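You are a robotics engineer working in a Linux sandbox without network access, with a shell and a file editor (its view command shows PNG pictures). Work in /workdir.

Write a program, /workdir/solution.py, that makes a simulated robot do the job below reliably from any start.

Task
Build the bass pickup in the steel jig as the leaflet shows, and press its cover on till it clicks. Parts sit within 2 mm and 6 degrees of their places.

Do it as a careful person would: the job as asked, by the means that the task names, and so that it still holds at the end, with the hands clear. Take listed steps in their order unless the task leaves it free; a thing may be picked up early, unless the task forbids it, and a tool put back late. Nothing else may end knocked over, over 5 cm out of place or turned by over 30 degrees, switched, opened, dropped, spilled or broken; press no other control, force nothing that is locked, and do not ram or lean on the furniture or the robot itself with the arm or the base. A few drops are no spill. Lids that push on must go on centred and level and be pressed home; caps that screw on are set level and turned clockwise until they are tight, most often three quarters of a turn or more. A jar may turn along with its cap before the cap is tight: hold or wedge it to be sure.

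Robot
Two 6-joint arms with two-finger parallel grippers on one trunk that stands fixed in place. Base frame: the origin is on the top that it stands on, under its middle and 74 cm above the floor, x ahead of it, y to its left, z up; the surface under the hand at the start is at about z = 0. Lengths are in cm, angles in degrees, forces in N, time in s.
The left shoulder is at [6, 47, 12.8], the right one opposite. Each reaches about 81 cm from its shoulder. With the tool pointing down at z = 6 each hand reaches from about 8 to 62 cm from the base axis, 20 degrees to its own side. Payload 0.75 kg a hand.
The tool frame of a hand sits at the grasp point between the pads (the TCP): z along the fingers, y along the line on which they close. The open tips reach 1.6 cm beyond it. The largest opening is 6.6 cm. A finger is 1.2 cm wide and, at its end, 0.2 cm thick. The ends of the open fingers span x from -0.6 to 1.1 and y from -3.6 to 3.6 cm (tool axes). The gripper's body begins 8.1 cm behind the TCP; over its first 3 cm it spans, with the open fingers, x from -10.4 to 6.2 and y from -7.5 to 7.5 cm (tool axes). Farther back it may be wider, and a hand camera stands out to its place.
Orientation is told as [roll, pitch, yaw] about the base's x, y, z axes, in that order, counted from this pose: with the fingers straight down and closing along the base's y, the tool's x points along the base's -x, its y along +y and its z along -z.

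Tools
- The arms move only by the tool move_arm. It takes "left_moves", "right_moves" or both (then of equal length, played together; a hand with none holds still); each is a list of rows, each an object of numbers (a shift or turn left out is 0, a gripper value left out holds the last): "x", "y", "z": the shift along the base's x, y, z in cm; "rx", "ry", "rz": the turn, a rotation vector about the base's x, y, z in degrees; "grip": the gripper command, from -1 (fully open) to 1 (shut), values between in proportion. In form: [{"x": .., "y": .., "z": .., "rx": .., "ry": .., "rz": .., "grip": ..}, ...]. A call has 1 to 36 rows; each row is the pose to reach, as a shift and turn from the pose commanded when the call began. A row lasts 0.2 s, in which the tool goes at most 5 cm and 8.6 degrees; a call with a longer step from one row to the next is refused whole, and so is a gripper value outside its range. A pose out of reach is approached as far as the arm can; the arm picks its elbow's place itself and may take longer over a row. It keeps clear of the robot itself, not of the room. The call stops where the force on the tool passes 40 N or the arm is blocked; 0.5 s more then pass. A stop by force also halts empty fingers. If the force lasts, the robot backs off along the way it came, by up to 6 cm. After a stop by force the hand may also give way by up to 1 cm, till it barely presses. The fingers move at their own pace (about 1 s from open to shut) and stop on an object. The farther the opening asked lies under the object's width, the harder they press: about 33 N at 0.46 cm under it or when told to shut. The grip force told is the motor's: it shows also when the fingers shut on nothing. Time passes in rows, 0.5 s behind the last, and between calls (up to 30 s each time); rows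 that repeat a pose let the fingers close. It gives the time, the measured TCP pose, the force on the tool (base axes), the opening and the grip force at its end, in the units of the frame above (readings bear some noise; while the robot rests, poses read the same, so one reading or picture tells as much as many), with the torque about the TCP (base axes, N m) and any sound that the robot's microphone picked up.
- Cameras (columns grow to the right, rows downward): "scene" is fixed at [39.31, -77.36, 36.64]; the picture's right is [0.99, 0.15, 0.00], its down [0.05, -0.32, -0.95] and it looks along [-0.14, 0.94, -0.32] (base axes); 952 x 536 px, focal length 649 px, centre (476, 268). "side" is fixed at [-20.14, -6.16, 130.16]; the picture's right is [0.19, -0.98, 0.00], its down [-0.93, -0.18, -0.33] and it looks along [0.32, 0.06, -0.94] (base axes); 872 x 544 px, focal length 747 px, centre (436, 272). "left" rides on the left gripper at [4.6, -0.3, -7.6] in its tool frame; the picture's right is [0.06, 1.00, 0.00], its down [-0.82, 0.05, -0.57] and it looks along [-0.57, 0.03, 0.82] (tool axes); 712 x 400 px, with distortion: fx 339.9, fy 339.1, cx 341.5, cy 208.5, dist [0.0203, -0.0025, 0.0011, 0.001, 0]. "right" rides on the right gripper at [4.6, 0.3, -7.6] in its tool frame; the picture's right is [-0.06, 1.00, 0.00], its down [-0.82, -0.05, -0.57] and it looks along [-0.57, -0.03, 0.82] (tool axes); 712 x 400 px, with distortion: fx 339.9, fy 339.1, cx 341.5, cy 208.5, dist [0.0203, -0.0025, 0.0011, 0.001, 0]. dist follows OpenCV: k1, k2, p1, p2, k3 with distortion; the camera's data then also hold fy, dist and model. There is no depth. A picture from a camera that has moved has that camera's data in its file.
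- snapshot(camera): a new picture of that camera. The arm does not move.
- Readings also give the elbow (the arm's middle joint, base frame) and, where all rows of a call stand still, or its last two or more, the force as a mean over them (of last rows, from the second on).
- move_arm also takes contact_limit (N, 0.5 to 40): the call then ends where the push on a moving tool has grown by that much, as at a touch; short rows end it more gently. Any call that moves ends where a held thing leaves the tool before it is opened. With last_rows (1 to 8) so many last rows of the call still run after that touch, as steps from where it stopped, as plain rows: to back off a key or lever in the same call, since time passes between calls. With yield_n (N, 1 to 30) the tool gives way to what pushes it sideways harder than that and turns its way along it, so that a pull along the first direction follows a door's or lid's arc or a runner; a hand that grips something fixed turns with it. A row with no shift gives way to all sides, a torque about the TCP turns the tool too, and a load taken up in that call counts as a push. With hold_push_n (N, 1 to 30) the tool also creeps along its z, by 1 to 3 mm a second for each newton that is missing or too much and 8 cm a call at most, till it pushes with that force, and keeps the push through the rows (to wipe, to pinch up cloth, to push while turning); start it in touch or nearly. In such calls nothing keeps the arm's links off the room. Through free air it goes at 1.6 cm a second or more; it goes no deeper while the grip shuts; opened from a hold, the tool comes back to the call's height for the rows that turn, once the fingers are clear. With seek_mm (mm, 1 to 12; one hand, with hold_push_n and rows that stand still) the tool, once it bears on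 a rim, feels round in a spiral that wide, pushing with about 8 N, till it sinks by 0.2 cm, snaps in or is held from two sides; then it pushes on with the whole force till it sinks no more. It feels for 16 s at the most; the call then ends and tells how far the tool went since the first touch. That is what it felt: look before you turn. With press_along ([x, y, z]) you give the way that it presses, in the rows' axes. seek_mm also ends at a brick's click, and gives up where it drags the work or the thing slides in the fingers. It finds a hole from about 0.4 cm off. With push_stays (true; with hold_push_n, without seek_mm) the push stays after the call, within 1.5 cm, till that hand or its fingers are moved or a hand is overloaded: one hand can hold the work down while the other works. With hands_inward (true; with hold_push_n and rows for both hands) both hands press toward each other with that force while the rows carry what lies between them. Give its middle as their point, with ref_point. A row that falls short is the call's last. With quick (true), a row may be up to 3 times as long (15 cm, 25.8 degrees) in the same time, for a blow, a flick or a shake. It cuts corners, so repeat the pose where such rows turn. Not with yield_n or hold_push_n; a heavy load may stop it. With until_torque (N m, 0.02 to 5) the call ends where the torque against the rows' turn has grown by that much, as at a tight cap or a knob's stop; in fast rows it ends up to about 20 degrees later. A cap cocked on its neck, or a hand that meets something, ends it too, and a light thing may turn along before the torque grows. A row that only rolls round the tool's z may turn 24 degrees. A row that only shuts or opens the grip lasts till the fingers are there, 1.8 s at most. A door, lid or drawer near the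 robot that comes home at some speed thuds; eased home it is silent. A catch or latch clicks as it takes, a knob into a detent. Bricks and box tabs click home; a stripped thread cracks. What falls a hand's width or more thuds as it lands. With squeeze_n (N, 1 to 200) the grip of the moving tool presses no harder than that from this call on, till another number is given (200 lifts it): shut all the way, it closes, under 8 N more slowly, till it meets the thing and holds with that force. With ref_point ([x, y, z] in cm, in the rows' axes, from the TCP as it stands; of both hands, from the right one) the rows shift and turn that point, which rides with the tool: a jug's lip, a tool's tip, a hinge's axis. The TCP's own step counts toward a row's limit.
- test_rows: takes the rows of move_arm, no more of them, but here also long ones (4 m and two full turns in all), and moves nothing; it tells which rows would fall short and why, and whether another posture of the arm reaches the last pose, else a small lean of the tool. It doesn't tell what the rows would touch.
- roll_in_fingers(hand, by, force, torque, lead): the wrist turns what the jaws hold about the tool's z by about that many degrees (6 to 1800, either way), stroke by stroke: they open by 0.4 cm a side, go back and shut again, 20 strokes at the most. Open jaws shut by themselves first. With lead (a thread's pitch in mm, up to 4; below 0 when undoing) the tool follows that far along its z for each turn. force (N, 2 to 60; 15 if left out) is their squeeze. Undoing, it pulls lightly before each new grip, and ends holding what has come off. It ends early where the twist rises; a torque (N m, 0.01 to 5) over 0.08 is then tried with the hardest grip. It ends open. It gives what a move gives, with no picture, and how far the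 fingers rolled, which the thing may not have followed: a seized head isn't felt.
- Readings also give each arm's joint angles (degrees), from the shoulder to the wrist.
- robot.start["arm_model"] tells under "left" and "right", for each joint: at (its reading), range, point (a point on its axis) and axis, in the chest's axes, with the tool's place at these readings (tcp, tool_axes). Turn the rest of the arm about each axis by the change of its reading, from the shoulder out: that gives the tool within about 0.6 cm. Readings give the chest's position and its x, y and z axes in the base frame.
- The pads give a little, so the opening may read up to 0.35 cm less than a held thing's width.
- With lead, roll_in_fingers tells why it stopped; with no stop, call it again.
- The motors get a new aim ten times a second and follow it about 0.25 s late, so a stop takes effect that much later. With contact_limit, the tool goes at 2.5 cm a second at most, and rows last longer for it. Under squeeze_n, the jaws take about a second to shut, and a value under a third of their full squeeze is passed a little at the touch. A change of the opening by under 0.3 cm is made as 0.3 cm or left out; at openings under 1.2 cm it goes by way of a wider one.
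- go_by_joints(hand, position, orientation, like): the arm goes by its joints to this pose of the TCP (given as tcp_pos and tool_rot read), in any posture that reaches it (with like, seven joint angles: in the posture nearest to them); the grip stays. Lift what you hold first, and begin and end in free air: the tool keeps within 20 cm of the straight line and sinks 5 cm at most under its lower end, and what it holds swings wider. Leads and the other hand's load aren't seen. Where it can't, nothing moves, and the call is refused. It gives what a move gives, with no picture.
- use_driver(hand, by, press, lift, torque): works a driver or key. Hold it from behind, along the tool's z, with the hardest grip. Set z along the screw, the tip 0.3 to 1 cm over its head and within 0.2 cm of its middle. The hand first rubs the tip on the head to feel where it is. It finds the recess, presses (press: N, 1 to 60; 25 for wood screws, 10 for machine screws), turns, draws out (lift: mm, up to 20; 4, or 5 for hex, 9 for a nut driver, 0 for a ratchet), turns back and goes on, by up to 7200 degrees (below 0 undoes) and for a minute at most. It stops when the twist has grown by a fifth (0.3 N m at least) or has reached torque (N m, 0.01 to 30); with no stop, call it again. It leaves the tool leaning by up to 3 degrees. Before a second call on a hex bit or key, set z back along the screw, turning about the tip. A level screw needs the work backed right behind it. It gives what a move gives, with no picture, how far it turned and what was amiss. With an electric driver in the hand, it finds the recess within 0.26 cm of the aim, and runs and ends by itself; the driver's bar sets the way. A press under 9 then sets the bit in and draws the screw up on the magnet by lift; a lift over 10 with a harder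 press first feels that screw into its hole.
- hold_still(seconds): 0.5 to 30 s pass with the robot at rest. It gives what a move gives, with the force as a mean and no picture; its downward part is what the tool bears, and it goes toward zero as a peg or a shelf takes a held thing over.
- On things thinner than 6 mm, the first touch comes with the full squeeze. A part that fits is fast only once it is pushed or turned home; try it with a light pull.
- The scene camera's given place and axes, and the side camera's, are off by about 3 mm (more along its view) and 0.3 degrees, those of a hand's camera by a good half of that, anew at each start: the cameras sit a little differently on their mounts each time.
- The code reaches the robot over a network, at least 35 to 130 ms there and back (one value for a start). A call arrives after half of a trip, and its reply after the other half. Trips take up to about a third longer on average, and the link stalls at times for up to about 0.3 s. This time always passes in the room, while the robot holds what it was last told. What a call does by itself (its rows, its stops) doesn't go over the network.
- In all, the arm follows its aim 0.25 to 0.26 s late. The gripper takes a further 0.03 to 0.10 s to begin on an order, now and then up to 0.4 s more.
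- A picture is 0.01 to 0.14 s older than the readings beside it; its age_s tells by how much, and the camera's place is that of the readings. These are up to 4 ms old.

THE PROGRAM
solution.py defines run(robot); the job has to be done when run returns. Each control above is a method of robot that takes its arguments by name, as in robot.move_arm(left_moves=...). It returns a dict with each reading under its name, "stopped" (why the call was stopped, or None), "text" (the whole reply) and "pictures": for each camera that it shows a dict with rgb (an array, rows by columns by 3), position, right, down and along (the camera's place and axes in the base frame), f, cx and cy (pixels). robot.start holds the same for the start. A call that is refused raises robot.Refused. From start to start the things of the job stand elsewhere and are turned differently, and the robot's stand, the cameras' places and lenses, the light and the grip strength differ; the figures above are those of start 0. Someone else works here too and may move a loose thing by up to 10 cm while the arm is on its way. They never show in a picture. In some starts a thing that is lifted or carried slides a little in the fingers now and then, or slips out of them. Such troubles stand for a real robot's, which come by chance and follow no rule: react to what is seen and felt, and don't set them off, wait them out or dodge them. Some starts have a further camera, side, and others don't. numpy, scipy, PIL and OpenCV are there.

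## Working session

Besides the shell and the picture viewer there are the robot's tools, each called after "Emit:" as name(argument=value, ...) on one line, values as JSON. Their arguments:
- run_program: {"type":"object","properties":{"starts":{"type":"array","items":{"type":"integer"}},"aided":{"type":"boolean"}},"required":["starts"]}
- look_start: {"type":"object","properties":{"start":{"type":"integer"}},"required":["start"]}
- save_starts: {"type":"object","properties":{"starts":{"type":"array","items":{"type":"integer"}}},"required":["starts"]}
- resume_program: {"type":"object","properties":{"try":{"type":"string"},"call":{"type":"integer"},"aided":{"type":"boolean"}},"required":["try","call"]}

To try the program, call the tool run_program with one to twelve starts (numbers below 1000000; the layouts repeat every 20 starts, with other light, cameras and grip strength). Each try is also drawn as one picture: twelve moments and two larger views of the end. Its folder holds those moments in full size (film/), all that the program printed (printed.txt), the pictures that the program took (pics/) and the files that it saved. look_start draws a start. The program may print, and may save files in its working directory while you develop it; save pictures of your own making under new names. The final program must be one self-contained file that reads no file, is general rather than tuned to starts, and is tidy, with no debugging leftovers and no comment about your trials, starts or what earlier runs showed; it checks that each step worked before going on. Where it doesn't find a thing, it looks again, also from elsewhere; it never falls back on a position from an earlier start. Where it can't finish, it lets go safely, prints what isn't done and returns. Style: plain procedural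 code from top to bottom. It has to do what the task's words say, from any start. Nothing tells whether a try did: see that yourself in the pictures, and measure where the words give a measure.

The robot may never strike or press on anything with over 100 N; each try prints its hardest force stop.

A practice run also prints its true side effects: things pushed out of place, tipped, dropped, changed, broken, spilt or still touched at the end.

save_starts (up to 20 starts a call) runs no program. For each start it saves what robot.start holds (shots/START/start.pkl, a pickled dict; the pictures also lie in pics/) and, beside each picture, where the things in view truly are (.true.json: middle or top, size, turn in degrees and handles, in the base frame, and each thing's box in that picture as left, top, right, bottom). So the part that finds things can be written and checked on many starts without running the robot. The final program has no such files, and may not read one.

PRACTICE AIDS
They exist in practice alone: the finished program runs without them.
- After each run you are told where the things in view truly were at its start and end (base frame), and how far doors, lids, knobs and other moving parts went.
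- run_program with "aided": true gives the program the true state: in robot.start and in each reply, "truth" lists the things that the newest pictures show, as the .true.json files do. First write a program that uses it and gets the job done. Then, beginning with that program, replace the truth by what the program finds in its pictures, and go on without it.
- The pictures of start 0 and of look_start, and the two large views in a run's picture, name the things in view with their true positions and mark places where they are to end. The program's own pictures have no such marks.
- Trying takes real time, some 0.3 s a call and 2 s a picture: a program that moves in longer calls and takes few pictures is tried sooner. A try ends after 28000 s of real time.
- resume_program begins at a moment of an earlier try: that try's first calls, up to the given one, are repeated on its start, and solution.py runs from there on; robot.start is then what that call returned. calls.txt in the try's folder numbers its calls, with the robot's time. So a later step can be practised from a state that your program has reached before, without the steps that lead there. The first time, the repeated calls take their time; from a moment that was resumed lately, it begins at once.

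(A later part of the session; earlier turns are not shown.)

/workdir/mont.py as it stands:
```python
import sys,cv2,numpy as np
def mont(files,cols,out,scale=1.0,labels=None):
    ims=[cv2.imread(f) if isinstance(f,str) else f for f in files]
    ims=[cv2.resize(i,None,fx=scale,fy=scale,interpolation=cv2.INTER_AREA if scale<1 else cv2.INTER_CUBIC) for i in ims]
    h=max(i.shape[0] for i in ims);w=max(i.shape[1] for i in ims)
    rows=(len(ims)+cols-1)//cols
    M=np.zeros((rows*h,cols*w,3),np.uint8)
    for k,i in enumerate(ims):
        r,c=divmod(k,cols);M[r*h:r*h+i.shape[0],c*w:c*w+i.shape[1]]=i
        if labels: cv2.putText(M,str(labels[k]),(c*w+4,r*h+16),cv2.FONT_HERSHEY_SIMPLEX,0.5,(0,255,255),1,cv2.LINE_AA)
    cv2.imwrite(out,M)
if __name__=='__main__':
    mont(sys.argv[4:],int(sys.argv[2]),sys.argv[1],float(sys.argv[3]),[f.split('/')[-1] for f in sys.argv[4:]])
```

View /workdir/tmp/a.png

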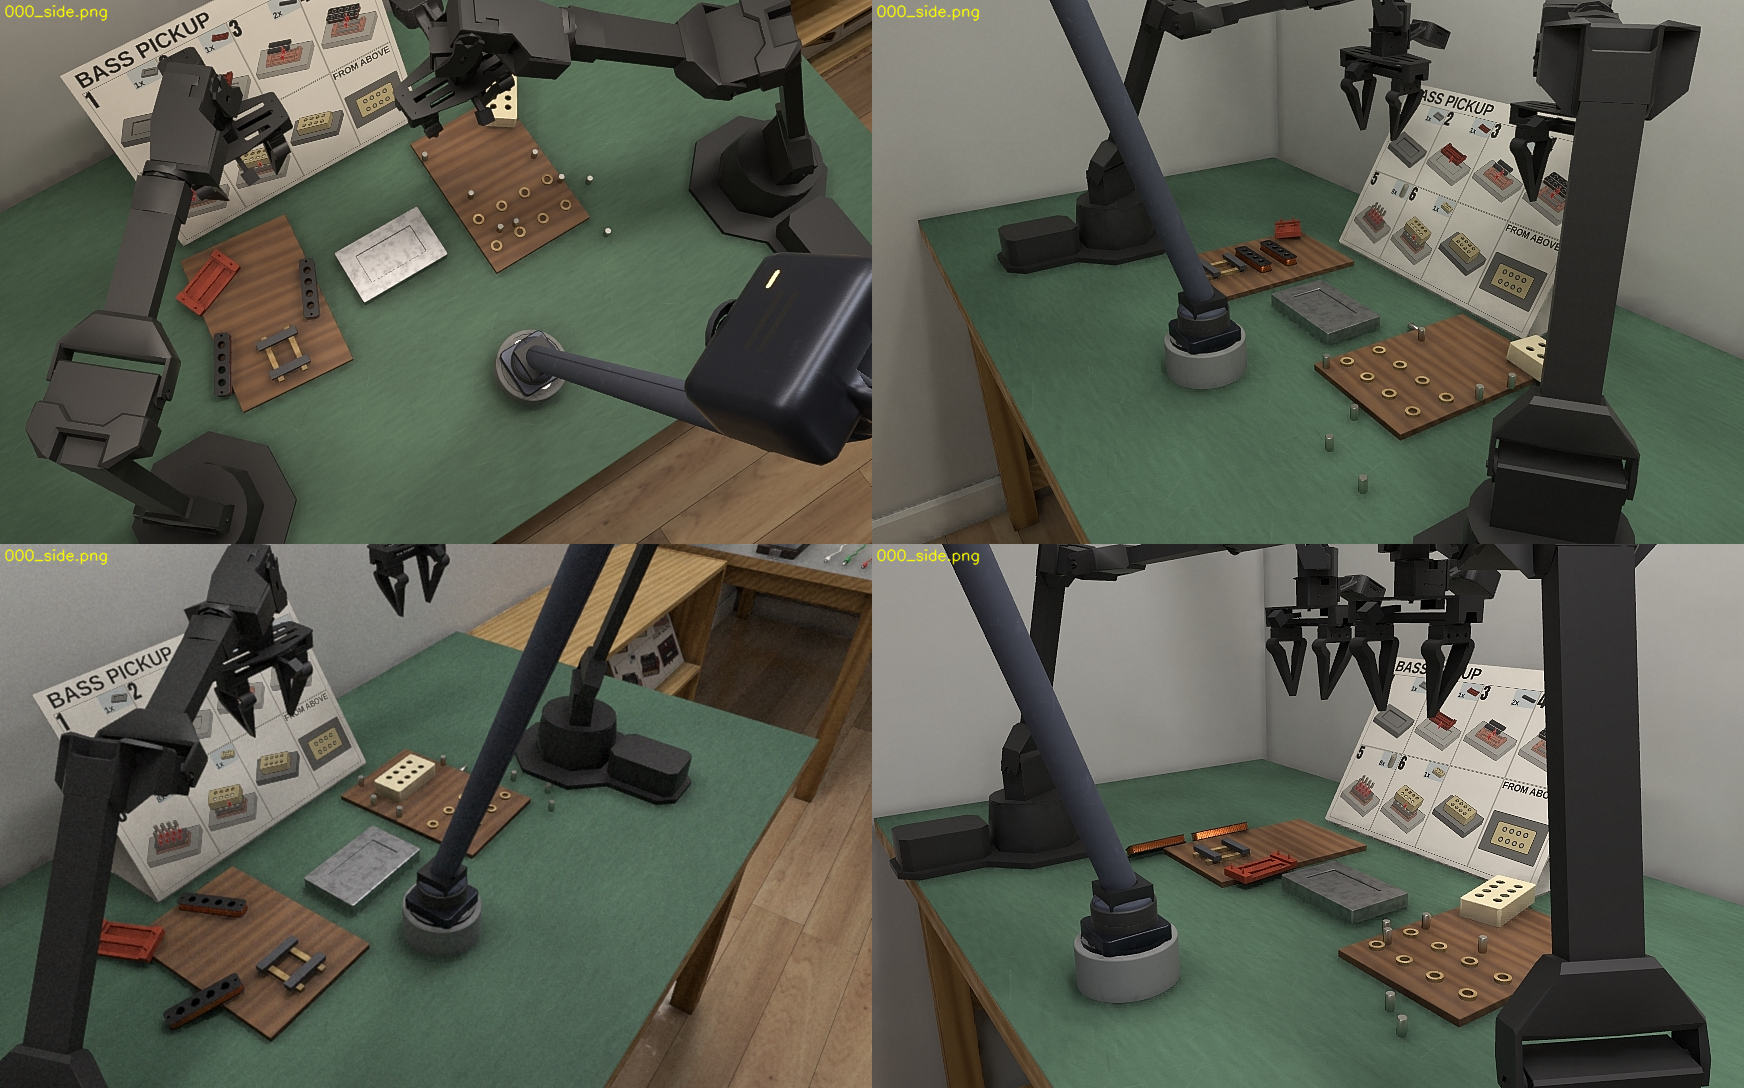

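View /workdir/tmp/b.png

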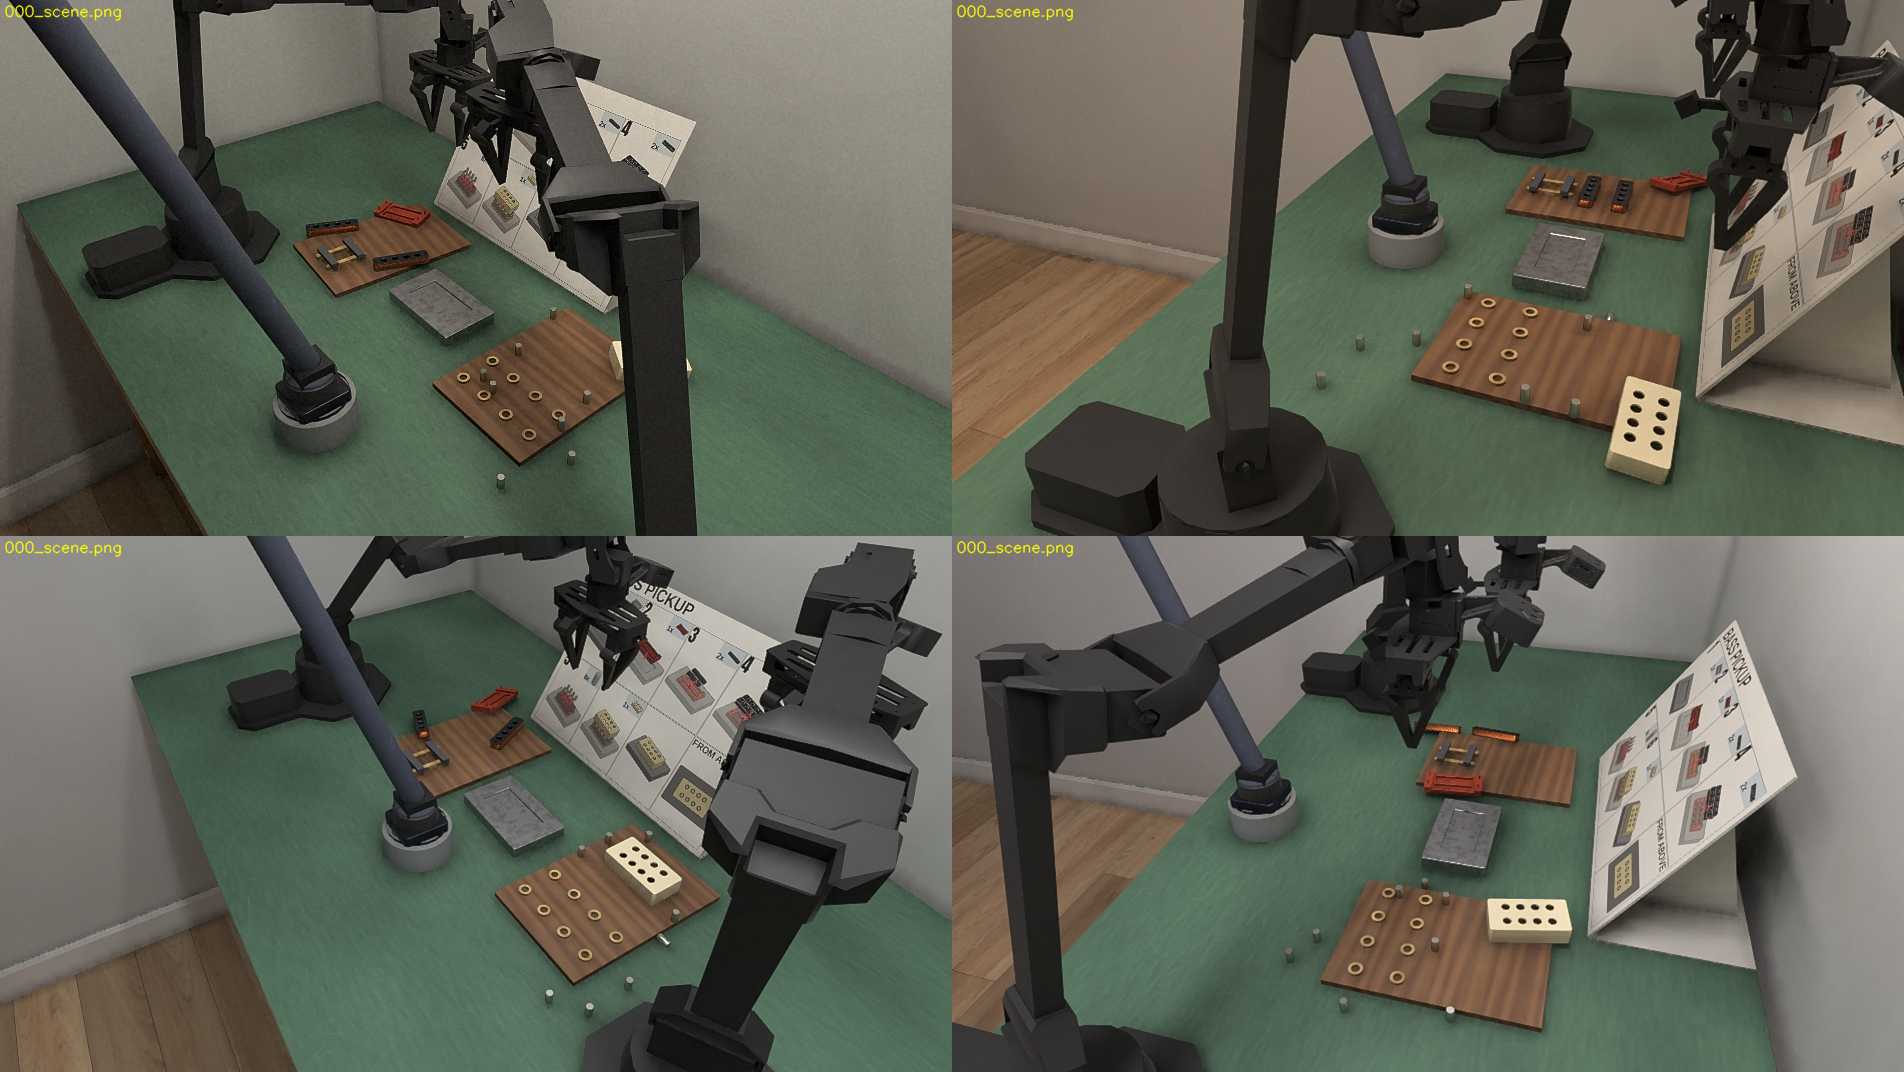

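```bash
cd /workdir; cat > solution.py <<'EOF'
import numpy as np, pickle, time
from scipy.spatial.transform import Rotation as Rot
R0=np.diag([-1.,1,-1])
def toolR(rpy): return Rot.from_euler('xyz',rpy,degrees=True).as_matrix()@R0
def run(robot):
    s=robot.start
    print([m for m in dir(robot) if not m.startswith('_')])
    cmd={h:[np.array(s[h+'_tcp_pos'],float),toolR(s[h+'_tool_rot'])] for h in ('left','right')}
    log=[]
    def go(h,p,rpy,grip=None,hold=2):
        p=np.array(p,float);R=toolR(rpy)
        d=p-cmd[h][0];rv=Rot.from_matrix(R@cmd[h][1].T).as_rotvec(degrees=True)
        n=int(max(1,np.ceil(np.linalg.norm(d)/3),np.ceil(np.linalg.norm(rv)/8)))
        rows=[]
        for i in list(range(1,n+1))+[n]*hold:
            f=i/n
            r=dict(zip(('x','y','z','rx','ry','rz'),map(float,list(d*f)+list(rv*f))))
            if grip is not None:r['grip']=grip
            rows.append(r)
        t=time.time()
        r=robot.move_arm(**{h+'_moves':rows})
        cmd[h]=[p,R]
        print(h,p,rpy,'->',r[h+'_tcp_pos'],r[h+'_tool_rot'],r[h+'_force'],r['stopped'],list(r['pictures']),round(time.time()-t,2))
        return r
    def snap(c):
        t=time.time()
        r=robot.snapshot(camera=c)
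        print('snap',c,list(r.keys()),round(time.time()-t,2))
        log.append(r)
        return r
    r=go('right',[30,-25,20],[0,0,0]);print(r['text'])
    print(snap('right')['text'])
    go('left',[36,12,22],[0,-25,0]);snap('left')
    go('left',[40,12,22],[0,-25,0]);snap('left')
    go('left',[38,12,14],[0,-25,0]);snap('left')
    go('left',[40,0,22],[0,-25,0]);snap('left')
    go('left',[38,0,14],[0,-25,0]);snap('left')
    go('left',[28,3,12],[0,0,0]);snap('left')
    go('left',[30,3,6],[0,0,0]);snap('left')
    go('left',[30,3,6],[0,30,0]);snap('left')
    go('left',[30,10,12],[0,0,0])
    go('left',[39,23.5,7],[0,0,0]);snap('left')
    go('left',[39,23.5,7],[0,30,0]);snap('left')
    go('left',[24,23.5,7],[0,0,0]);snap('left')
    go('left',[24,30,7],[0,0,0]);snap('left')
    go('right',[40,-12,8],[0,0,0]);snap('right')
    go('right',[28,-18,8],[0,0,0]);snap('right')
    go('right',[28,-18,20],[0,35,0]);snap('right')
    go('right',[28,-18,20],[0,35,0],grip=1,hold=6);snap('right')
    pickle.dump(log,open('log.pkl','wb'))
EOF
```

```text
(no output)
```

Emit:
run_program(starts=[0], aided=true)

```text
start 0: the program ran to its end; ended at 38 s after 35 calls; force stops 0; side effects: none; picture: runs/002_start0/film.png
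truly, at the start (base frame, cm): base plate middle [40.8, 23.5, 1.8], turned -90.0 degrees; ferrite bar middle [22.2, 23.5, 2.0], turned -90.0 degrees; wound coil middle [37.5, 13.8, 1.2], turned 6.0 degrees; ferrite bar middle [26.8, 23.5, 2.0], turned -90.0 degrees; wound coil middle [22.9, 32.6, 1.5], turned -70.0 degrees; pole piece middle [40.9, -21.9, 1.8], turned 163.0 degrees; pole piece middle [17.4, -20.8, 0.9], turned 127.0 degrees; pole piece middle [16.8, -24.7, 0.9], turned 5.0 degrees; pole piece middle [18.6, -32.4, 0.9], turned 89.0 degrees; pole piece middle [42.5, -15.5, 1.8], turned -98.0 degrees; pole piece middle [35.4, -20.3, 1.8], turned 56.0 degrees; pole piece middle [34.4, -25.7, 1.8], turned -50.0 degrees; pole piece middle [34.0, -13.7, 1.8], turned -93.0 degrees; pickup cover middle [42.7, -8.5, 2.0], turned -91.0 degrees; pole board middle [32.8, -17.5, 0.7], turned -90.0 degrees; steel pickup jig middle [30.0, 3.0, 1.0], turned -90.0 degrees
truly, at the end (base frame, cm): base plate middle [40.8, 23.5, 1.8], turned -90.0 degrees; ferrite bar middle [22.2, 23.5, 2.0], turned -90.0 degrees; wound coil middle [37.5, 13.8, 1.2], turned 6.0 degrees; ferrite bar middle [26.8, 23.5, 2.0], turned -90.0 degrees; wound coil middle [22.9, 32.6, 1.5], turned -70.0 degrees; pole piece middle [40.9, -21.9, 1.8], turned 163.0 degrees; pole piece middle [17.4, -20.8, 0.9], turned 127.0 degrees; pole piece middle [16.8, -24.7, 0.9], turned 5.0 degrees; pole piece middle [18.6, -32.4, 0.9], turned 89.0 degrees; pole piece middle [42.5, -15.5, 1.8], turned -98.0 degrees; pole piece middle [35.4, -20.3, 1.8], turned 56.0 degrees; pole piece middle [34.4, -25.7, 1.8], turned -50.0 degrees; pole piece middle [34.0, -13.7, 1.8], turned -93.0 degrees; pickup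 cover middle [42.7, -8.5, 2.0], turned -91.0 degrees; coil board middle [32.0, 23.5, 0.8], turned -90.0 degrees; pole board middle [32.8, -17.5, 0.7], turned -90.0 degrees
ictures'] 0.96
left [38. 12. 14.] [0, -25, 0] -> [37.96, 12.12, 14.34] [-0.3, -24.9, -0.1] [3.6, -4.4, 4.1] None [] 1.1
snap left ['stopped', 'text', 'taken', 'truth', 'pictures'] 0.8
left [40.  0. 22.] [0, -25, 0] -> [40.02, 0.15, 22.12] [-0.2, -24.8, -0.1] [-8.7, 16.8, -6.9] None [] 1.42
snap left ['stopped', 'text', 'taken', 'truth', 'pictures'] 0.71
left [38.  0. 14.] [0, -25, 0] -> [37.98, 0.17, 12.03] [2.0, -23.9, -1.1] [11.3, -20.7, 1.2] None [] 1.23
snap left ['stopped', 'text', 'taken', 'truth', 'pictures'] 1.01
left [28.  3. 12.] [0, 0, 0] -> [28.08, 3.11, 10.71] [1.4, 0.2, 0.2] [5.4, -11.2, -1.6] None [] 1.32
snap left ['stopped', 'text', 'taken', 'truth', 'pictures'] 0.84
left [30.  3.  6.] [0, 0, 0] -> [29.85, 3.13, 6.86] [-0.6, -0.7, 0.0] [0.6, -2.0, 5.8] None [] 0.98
snap left ['stopped', 'text', 'taken', 'truth', 'pictures'] 0.76
left [30.  3.  6.] [0, 30, 0] -> [29.87, 3.31, 6.39] [-0.2, 29.5, 0.4] [-10.3, 11.8, -0.2] None [] 1.32
snap left ['stopped', 'text', 'taken', 'truth', 'pictures'] 1.04
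left [30. 10. 12.] [0, 0, 0] -> [29.98, 10.06, 11.01] [0.9, 1.0, 0.0] [9.5, -14.3, 0.1] None [] 1.52
left [39.  23.5  7. ] [0, 0, 0] -> [38.81, 23.61, 6.58] [0.1, 0.9, 0.1] [9.3, -7.1, -0.4] None [] 1.4
snap left ['stopped', 'text', 'taken', 'truth', 'pictures'] 0.82
left [39.  23.5  7. ] [0, 30, 0] -> [38.74, 23.66, 7.46] [-0.2, 29.8, 0.3] [-13.5, 5.7, -0.9] None [] 1.4
snap left ['stopped', 'text', 'taken', 'truth', 'pictures'] 0.97
left [24.  23.5  7. ] [0, 0, 0] -> [23.95, 23.68, 7.11] [0.3, 0.4, 0.0] [8.1, -9.3, -1.5] None [] 1.22
snap left ['stopped', 'text', 'taken', 'truth', 'pictures'] 0.73
left [24. 30.  7.] [0, 0, 0] -> [23.82, 30.06, 7.31] [0.0, 0.3, -0.1] [8.3, -8.4, -1.5] None [] 1.01
snap left ['stopped', 'text', 'taken', 'truth', 'pictures'] 0.86
right [ 40. -12.   8.] [0, 0, 0] -> [39.75, -12.52, 8.19] [-0.1, 0.1, 0.2] [-10.7, -11.2, -2.2] None [] 1.55
snap right ['stopped', 'text', 'taken', 'truth', 'pictures'] 1.08
right [ 28. -18.   8.] [0, 0, 0] -> [27.87, -18.17, 7.65] [-0.8, 0.5, 0.0] [9.0, 10.2, -0.4] None [] 1.28
snap right ['stopped', 'text', 'taken', 'truth', 'pictures'] 0.78
right [ 28. -18.  20.] [0, 35, 0] -> [27.81, -18.13, 20.29] [0.2, 34.2, -0.4] [-12.0, -9.1, -5.2] None [] 1.55
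snap right ['stopped', 'text', 'taken', 'truth', 'pictures'] 1.02
right [ 28. -18.  20.] [0, 35, 0] -> [27.86, -18.1, 20.37] [0.2, 34.5, -0.3] [-10.4, -8.0, -4.6] None [] 1.72
snap right ['stopped', 'text', 'taken', 'truth', 'pictures'] 1.59
```

```bash
cd /workdir; ls runs/002_start0 runs/002_start0/*/; head -c 3000 runs/002_start0/printed.txt; head -20 runs/002_start0/calls.txt; cd runs/002_start0/pics; python3 ../../../mont.py /workdir/tmp/a.png 2 1.3 $(ls *_left.png | sed -n 2,7p)
```

```text
runs/002_start0:
calls.txt
film
film.png
log.pkl
pics
printed.txt
solution.py

runs/002_start0/film/:
00_0s.png
01_5s.png
02_5s.png
03_11s.png
04_17s.png
05_17s.png
06_23s.png
07_23s.png
08_30s.png
09_37s.png
10_37s.png
11_38s.png

runs/002_start0/pics/:
000_left.json
000_left.png
000_right.json
000_right.png
000_scene.json
000_scene.png
000_side.json
000_side.png
002_right.json
002_right.png
004_left.json
004_left.png
007_left.json
007_left.png
009_left.json
009_left.png
011_left.json
011_left.png
014_left.json
014_left.png
016_left.json
016_left.png
018_left.json
018_left.png
021_left.json
021_left.png
024_left.json
024_left.png
027_left.json
027_left.png
029_left.json
029_left.png
031_left.json
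031_left.png
034_right.json
034_right.png
036_right.json
036_right.png
038_right.json
038_right.png
041_right.json
041_right.png
['Refused', 'start']
right [ 30. -25.  20.] [0, 0, 0] -> [30.18, -24.85, 19.94] [-0.6, 0.6, 0.2] [7.9, 9.5, 4.1] None [] 1.29
time: 1.8
left_tcp_pos: [33.62, 11.08, 21.66]
left_tool_rot: [0.6, 0.4, 0.0]
left_force: [-3.6, 5.0, -3.2]
left_mean force: [-4.1, 5.09, -3.94]
left_ft_torque: [-0.15, -0.2, -0.01]
left_gripper_width: 6.6
left_grip_force: 0.0
left_joint angles: [52.4, 19.6, 0.0, 65.5, 0.0, 95.6, 52.4]
left_elbow: [15.6, 34.61, 39.1]
right_tcp_pos: [30.18, -24.85, 19.94]
right_tool_rot: [-0.6, 0.6, 0.2]
right_force: [7.9, 9.5, 4.1]
right_mean force: [8.49, 8.39, 4.16]
right_ft_torque: [-0.25, 0.22, -0.02]
right_gripper_width: 6.6
right_grip_force: 0.1
right_joint angles: [42.5, -5.1, 0.0, 101.4, -0.1, 84.5, 42.3]
right_elbow: [8.39, -44.81, 43.2]
right joints allow a turn about the tool's z of: [130.0, -210.0]
chest position: [-0.0, -0.0, 12.81]
chest axes: [[1.0, 0.0, 0.0], [0.0, 1.0, 0.0], [0.0, 0.0, 1.0]]
snap right ['stopped', 'text', 'taken', 'truth', 'pictures'] 0.78
taken
left [36. 12. 22.] [0, -25, 0] -> [36.15, 11.83, 21.02] [1.2, -23.9, -0.7] [9.3, -13.6, 3.4] None [] 1.31
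snap left ['stopped', 'text', 'taken', 'truth', 'pictures'] 0.96
left [40. 12. 22.] [0, -25, 0] -> [39.75, 12.13, 22.24] [-0.1, -24.9, -0.3] [-9.0, 12.3, -4.9] None [] 0.85
snap left ['stopped', 'text', 'taken', 'truth', 'pictures'] 0.96
left [38. 12. 14.] [0, -25, 0] -> [37.96, 12.12, 14.34] [-0.3, -24.9, -0.1] [3.6, -4.4, 4.1] None [] 1.1
snap left ['stopped', 'text', 'taken', 'truth', 'pictures'] 0.8
left [40.  0. 22.] [0, -25, 0] -> [40.02, 0.15, 22.12] [-0.2, -24.8, -0.1] [-8.7, 16.8, -6.9] None [] 1.42
snap left ['stopped', 'text', 'taken', 'truth', 'pictures'] 0.71
left [38.  0. 14.] [0, -25, 0] -> [37.98, 0.17, 12.03] [2.0, -23.9, -1.1] [11.3, -20.7, 1.2] None [] 1.23
snap left ['stopped', 'text', 'taken', 'truth', 'pictures'] 1.01
left [28.  3. 12.] [0, 0, 0] -> [28.08, 3.11, 10.71] [1.4, 0.2, 0.2] [5.4, -11.2, -1.6] None [] 1.32
snap left ['stopped', 'text', 'taken', 'truth', 'pictures'] 0.84
left [30.  3.  6.] [0, 0, 0] -> [29.85, 3.13, 6.86] [-0.6, -0.7, 0.0] [0.6, -2.0, 5.8] None [] 0.98
snap left ['stopped', 'text', 'taken', 'truth', 'pictures'] 0.76
left [30.  3.  6.] [0, 30, 0] -> [29.87, 3.31, 6.39] [-0.2, 29.5, 0.4] [-10.3, 11.8, -0.2] None [] 1.32
snap left ['stopped', 'text', 'taken', 'truth', 'pictures'] 1.04
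left [30. 10. 12.] [0, 0, 0] -> [29.98, 10.06, 11.01] [0.9, 1.0, 0.0] [9.5, -14.3, 0.1] None [] 1.52
left [39.  23.5  7. ] [0, 0, 0] -> [38.81, 23.61, 6.58] [0.1, 0.9, 0.1] [9.3, -7.1, -0.4] None [] 1.4
snap left ['stopped', 'text', 'taken', 'truth', 'pictures'] 0.82
left [39.  23.5  7. ] [0, 30, 0] -> [38.74, 23.66, 7.46] [-0.2, 29.8, 0.3] [-13.5, 5.7, -0.9] None [] 1.4
snap left ['stopped', 'text', 'taken', 'truth', 'pictures'] 0.97
left [24.  23.5  7. ] [0, 0, 0] -> [23.95, 23.68, 7.11] [0.3, 0.4, 0.0] [8.1, -9.3, -1.5] None [] 1.22
snap left ['stopped', 'text', 'taken', 'truth', 'pictures'] 0.73
left [24. 30.  7.] [0, 0, 0] -> [23.81 1.8 s move_arm
2 2.0 s snapshot
3 3.8 s move_arm
4 4.0 s snapshot
5 5.5 s move_arm
6 5.6 s snapshot
7 7.3 s move_arm
8 7.4 s snapshot
9 9.5 s move_arm
10 9.6 s snapshot
11 11.4 s move_arm
12 11.6 s snapshot
13 13.4 s move_arm
14 13.6 s snapshot
15 15.2 s move_arm
16 15.3 s snapshot
17 17.2 s move_arm
18 17.4 s snapshot
19 19.2 s move_arm
20 21.5 s move_arm
```

View /workdir/tmp/a.png

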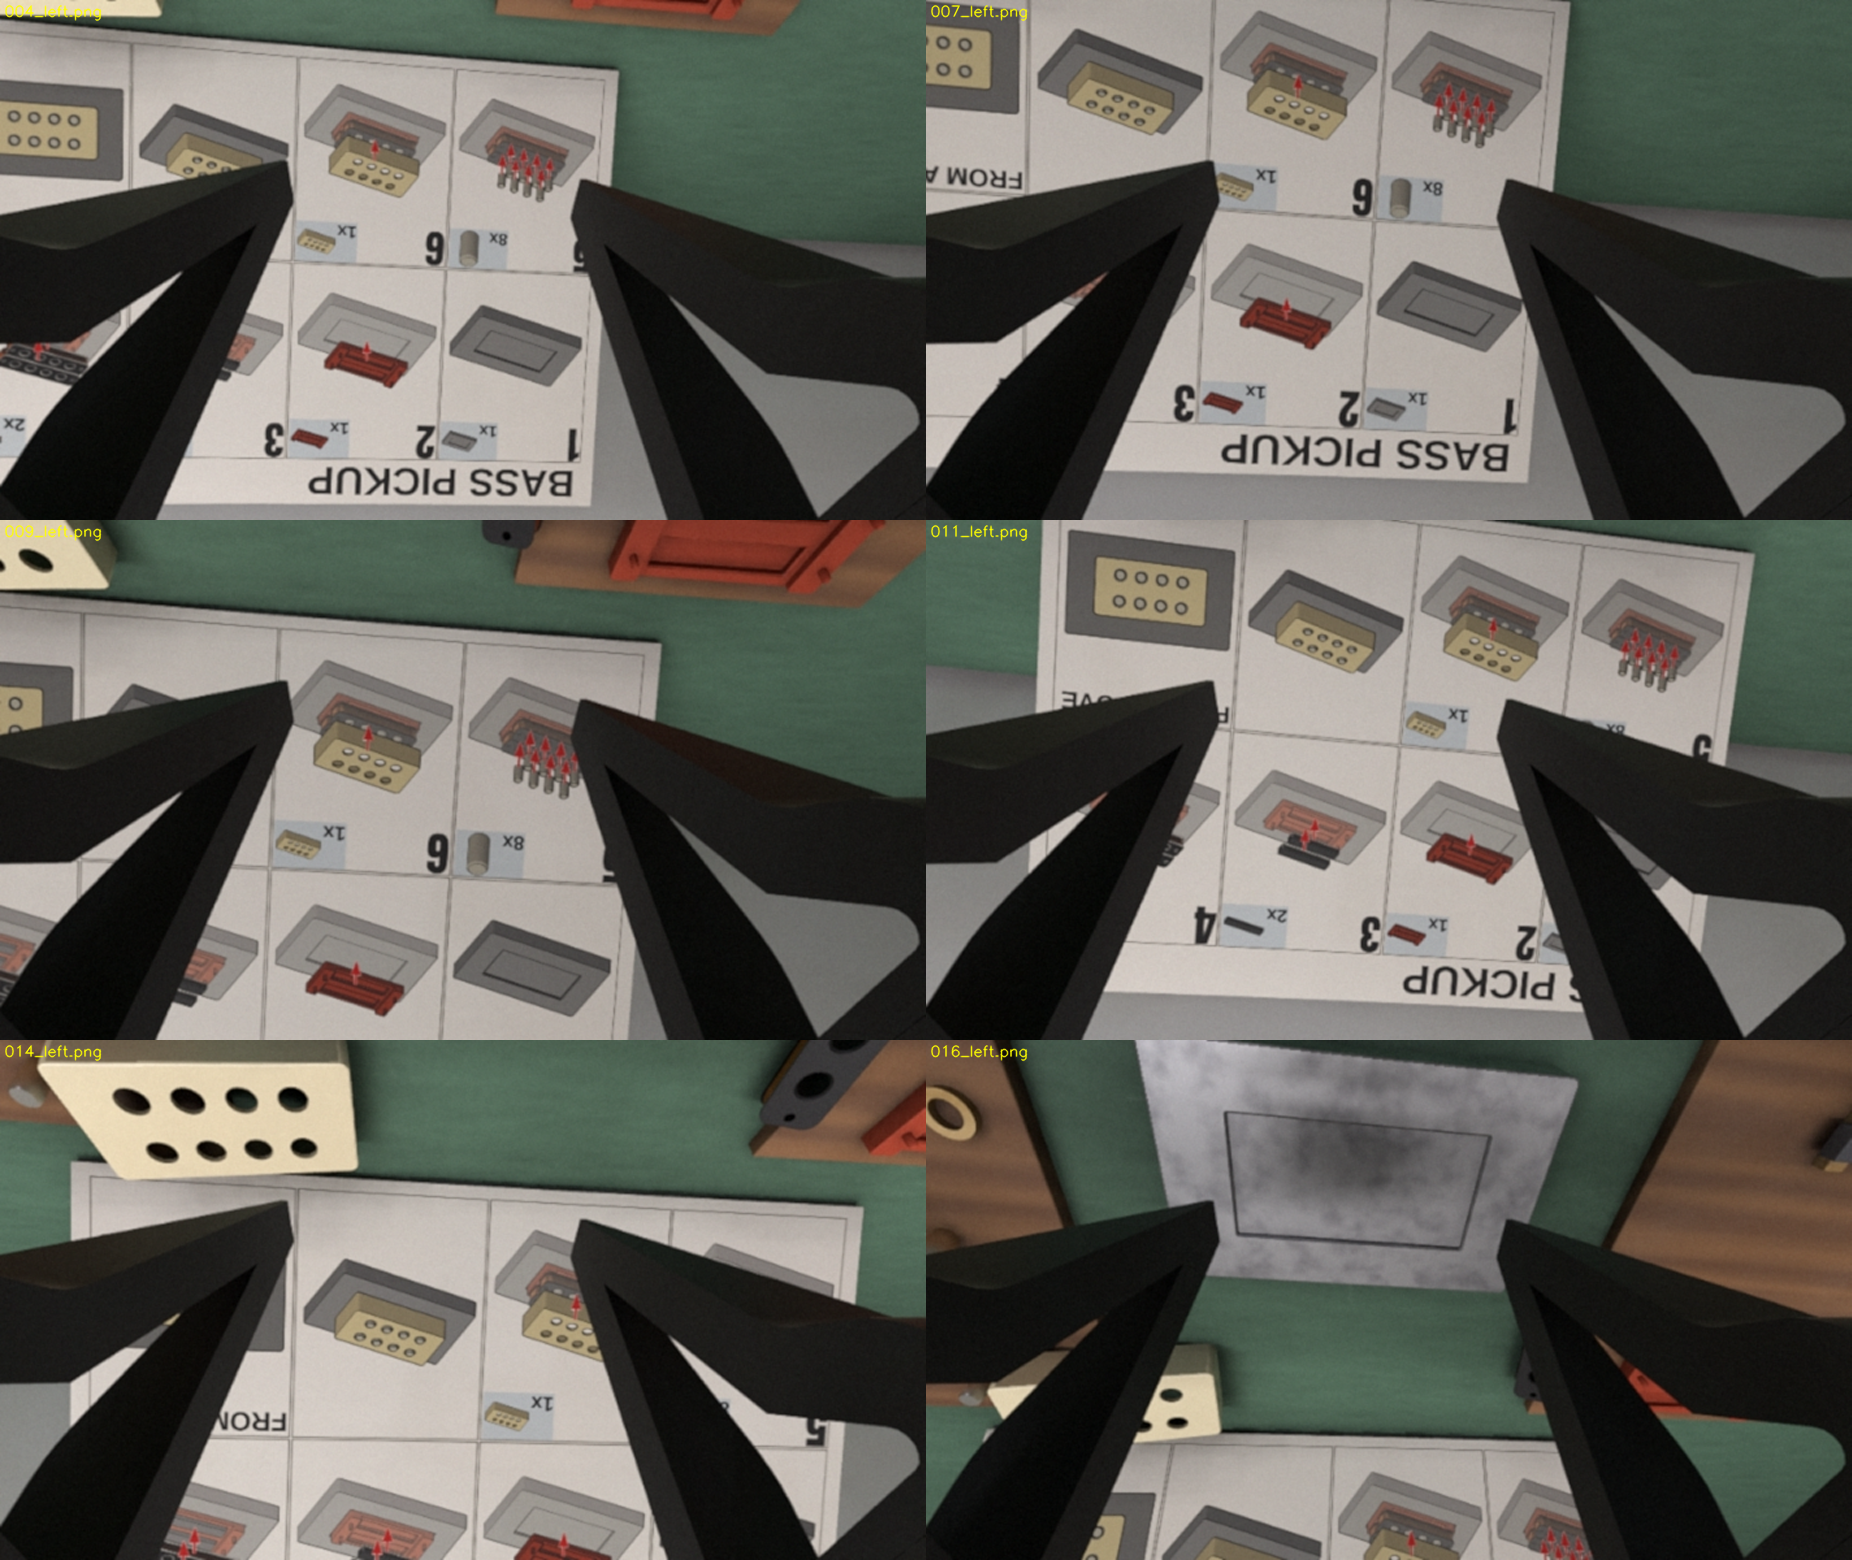

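```bash
cd /workdir/runs/002_start0/pics; python3 ../../../mont.py /workdir/tmp/a.png 2 1.3 018_left.png 021_left.png 024_left.png 027_left.png 029_left.png 031_left.png;  python3 ../../../mont.py /workdir/tmp/b.png 2 1.3 034_right.png 036_right.png 038_right.png 041_right.png
```

```text
(no output)
```

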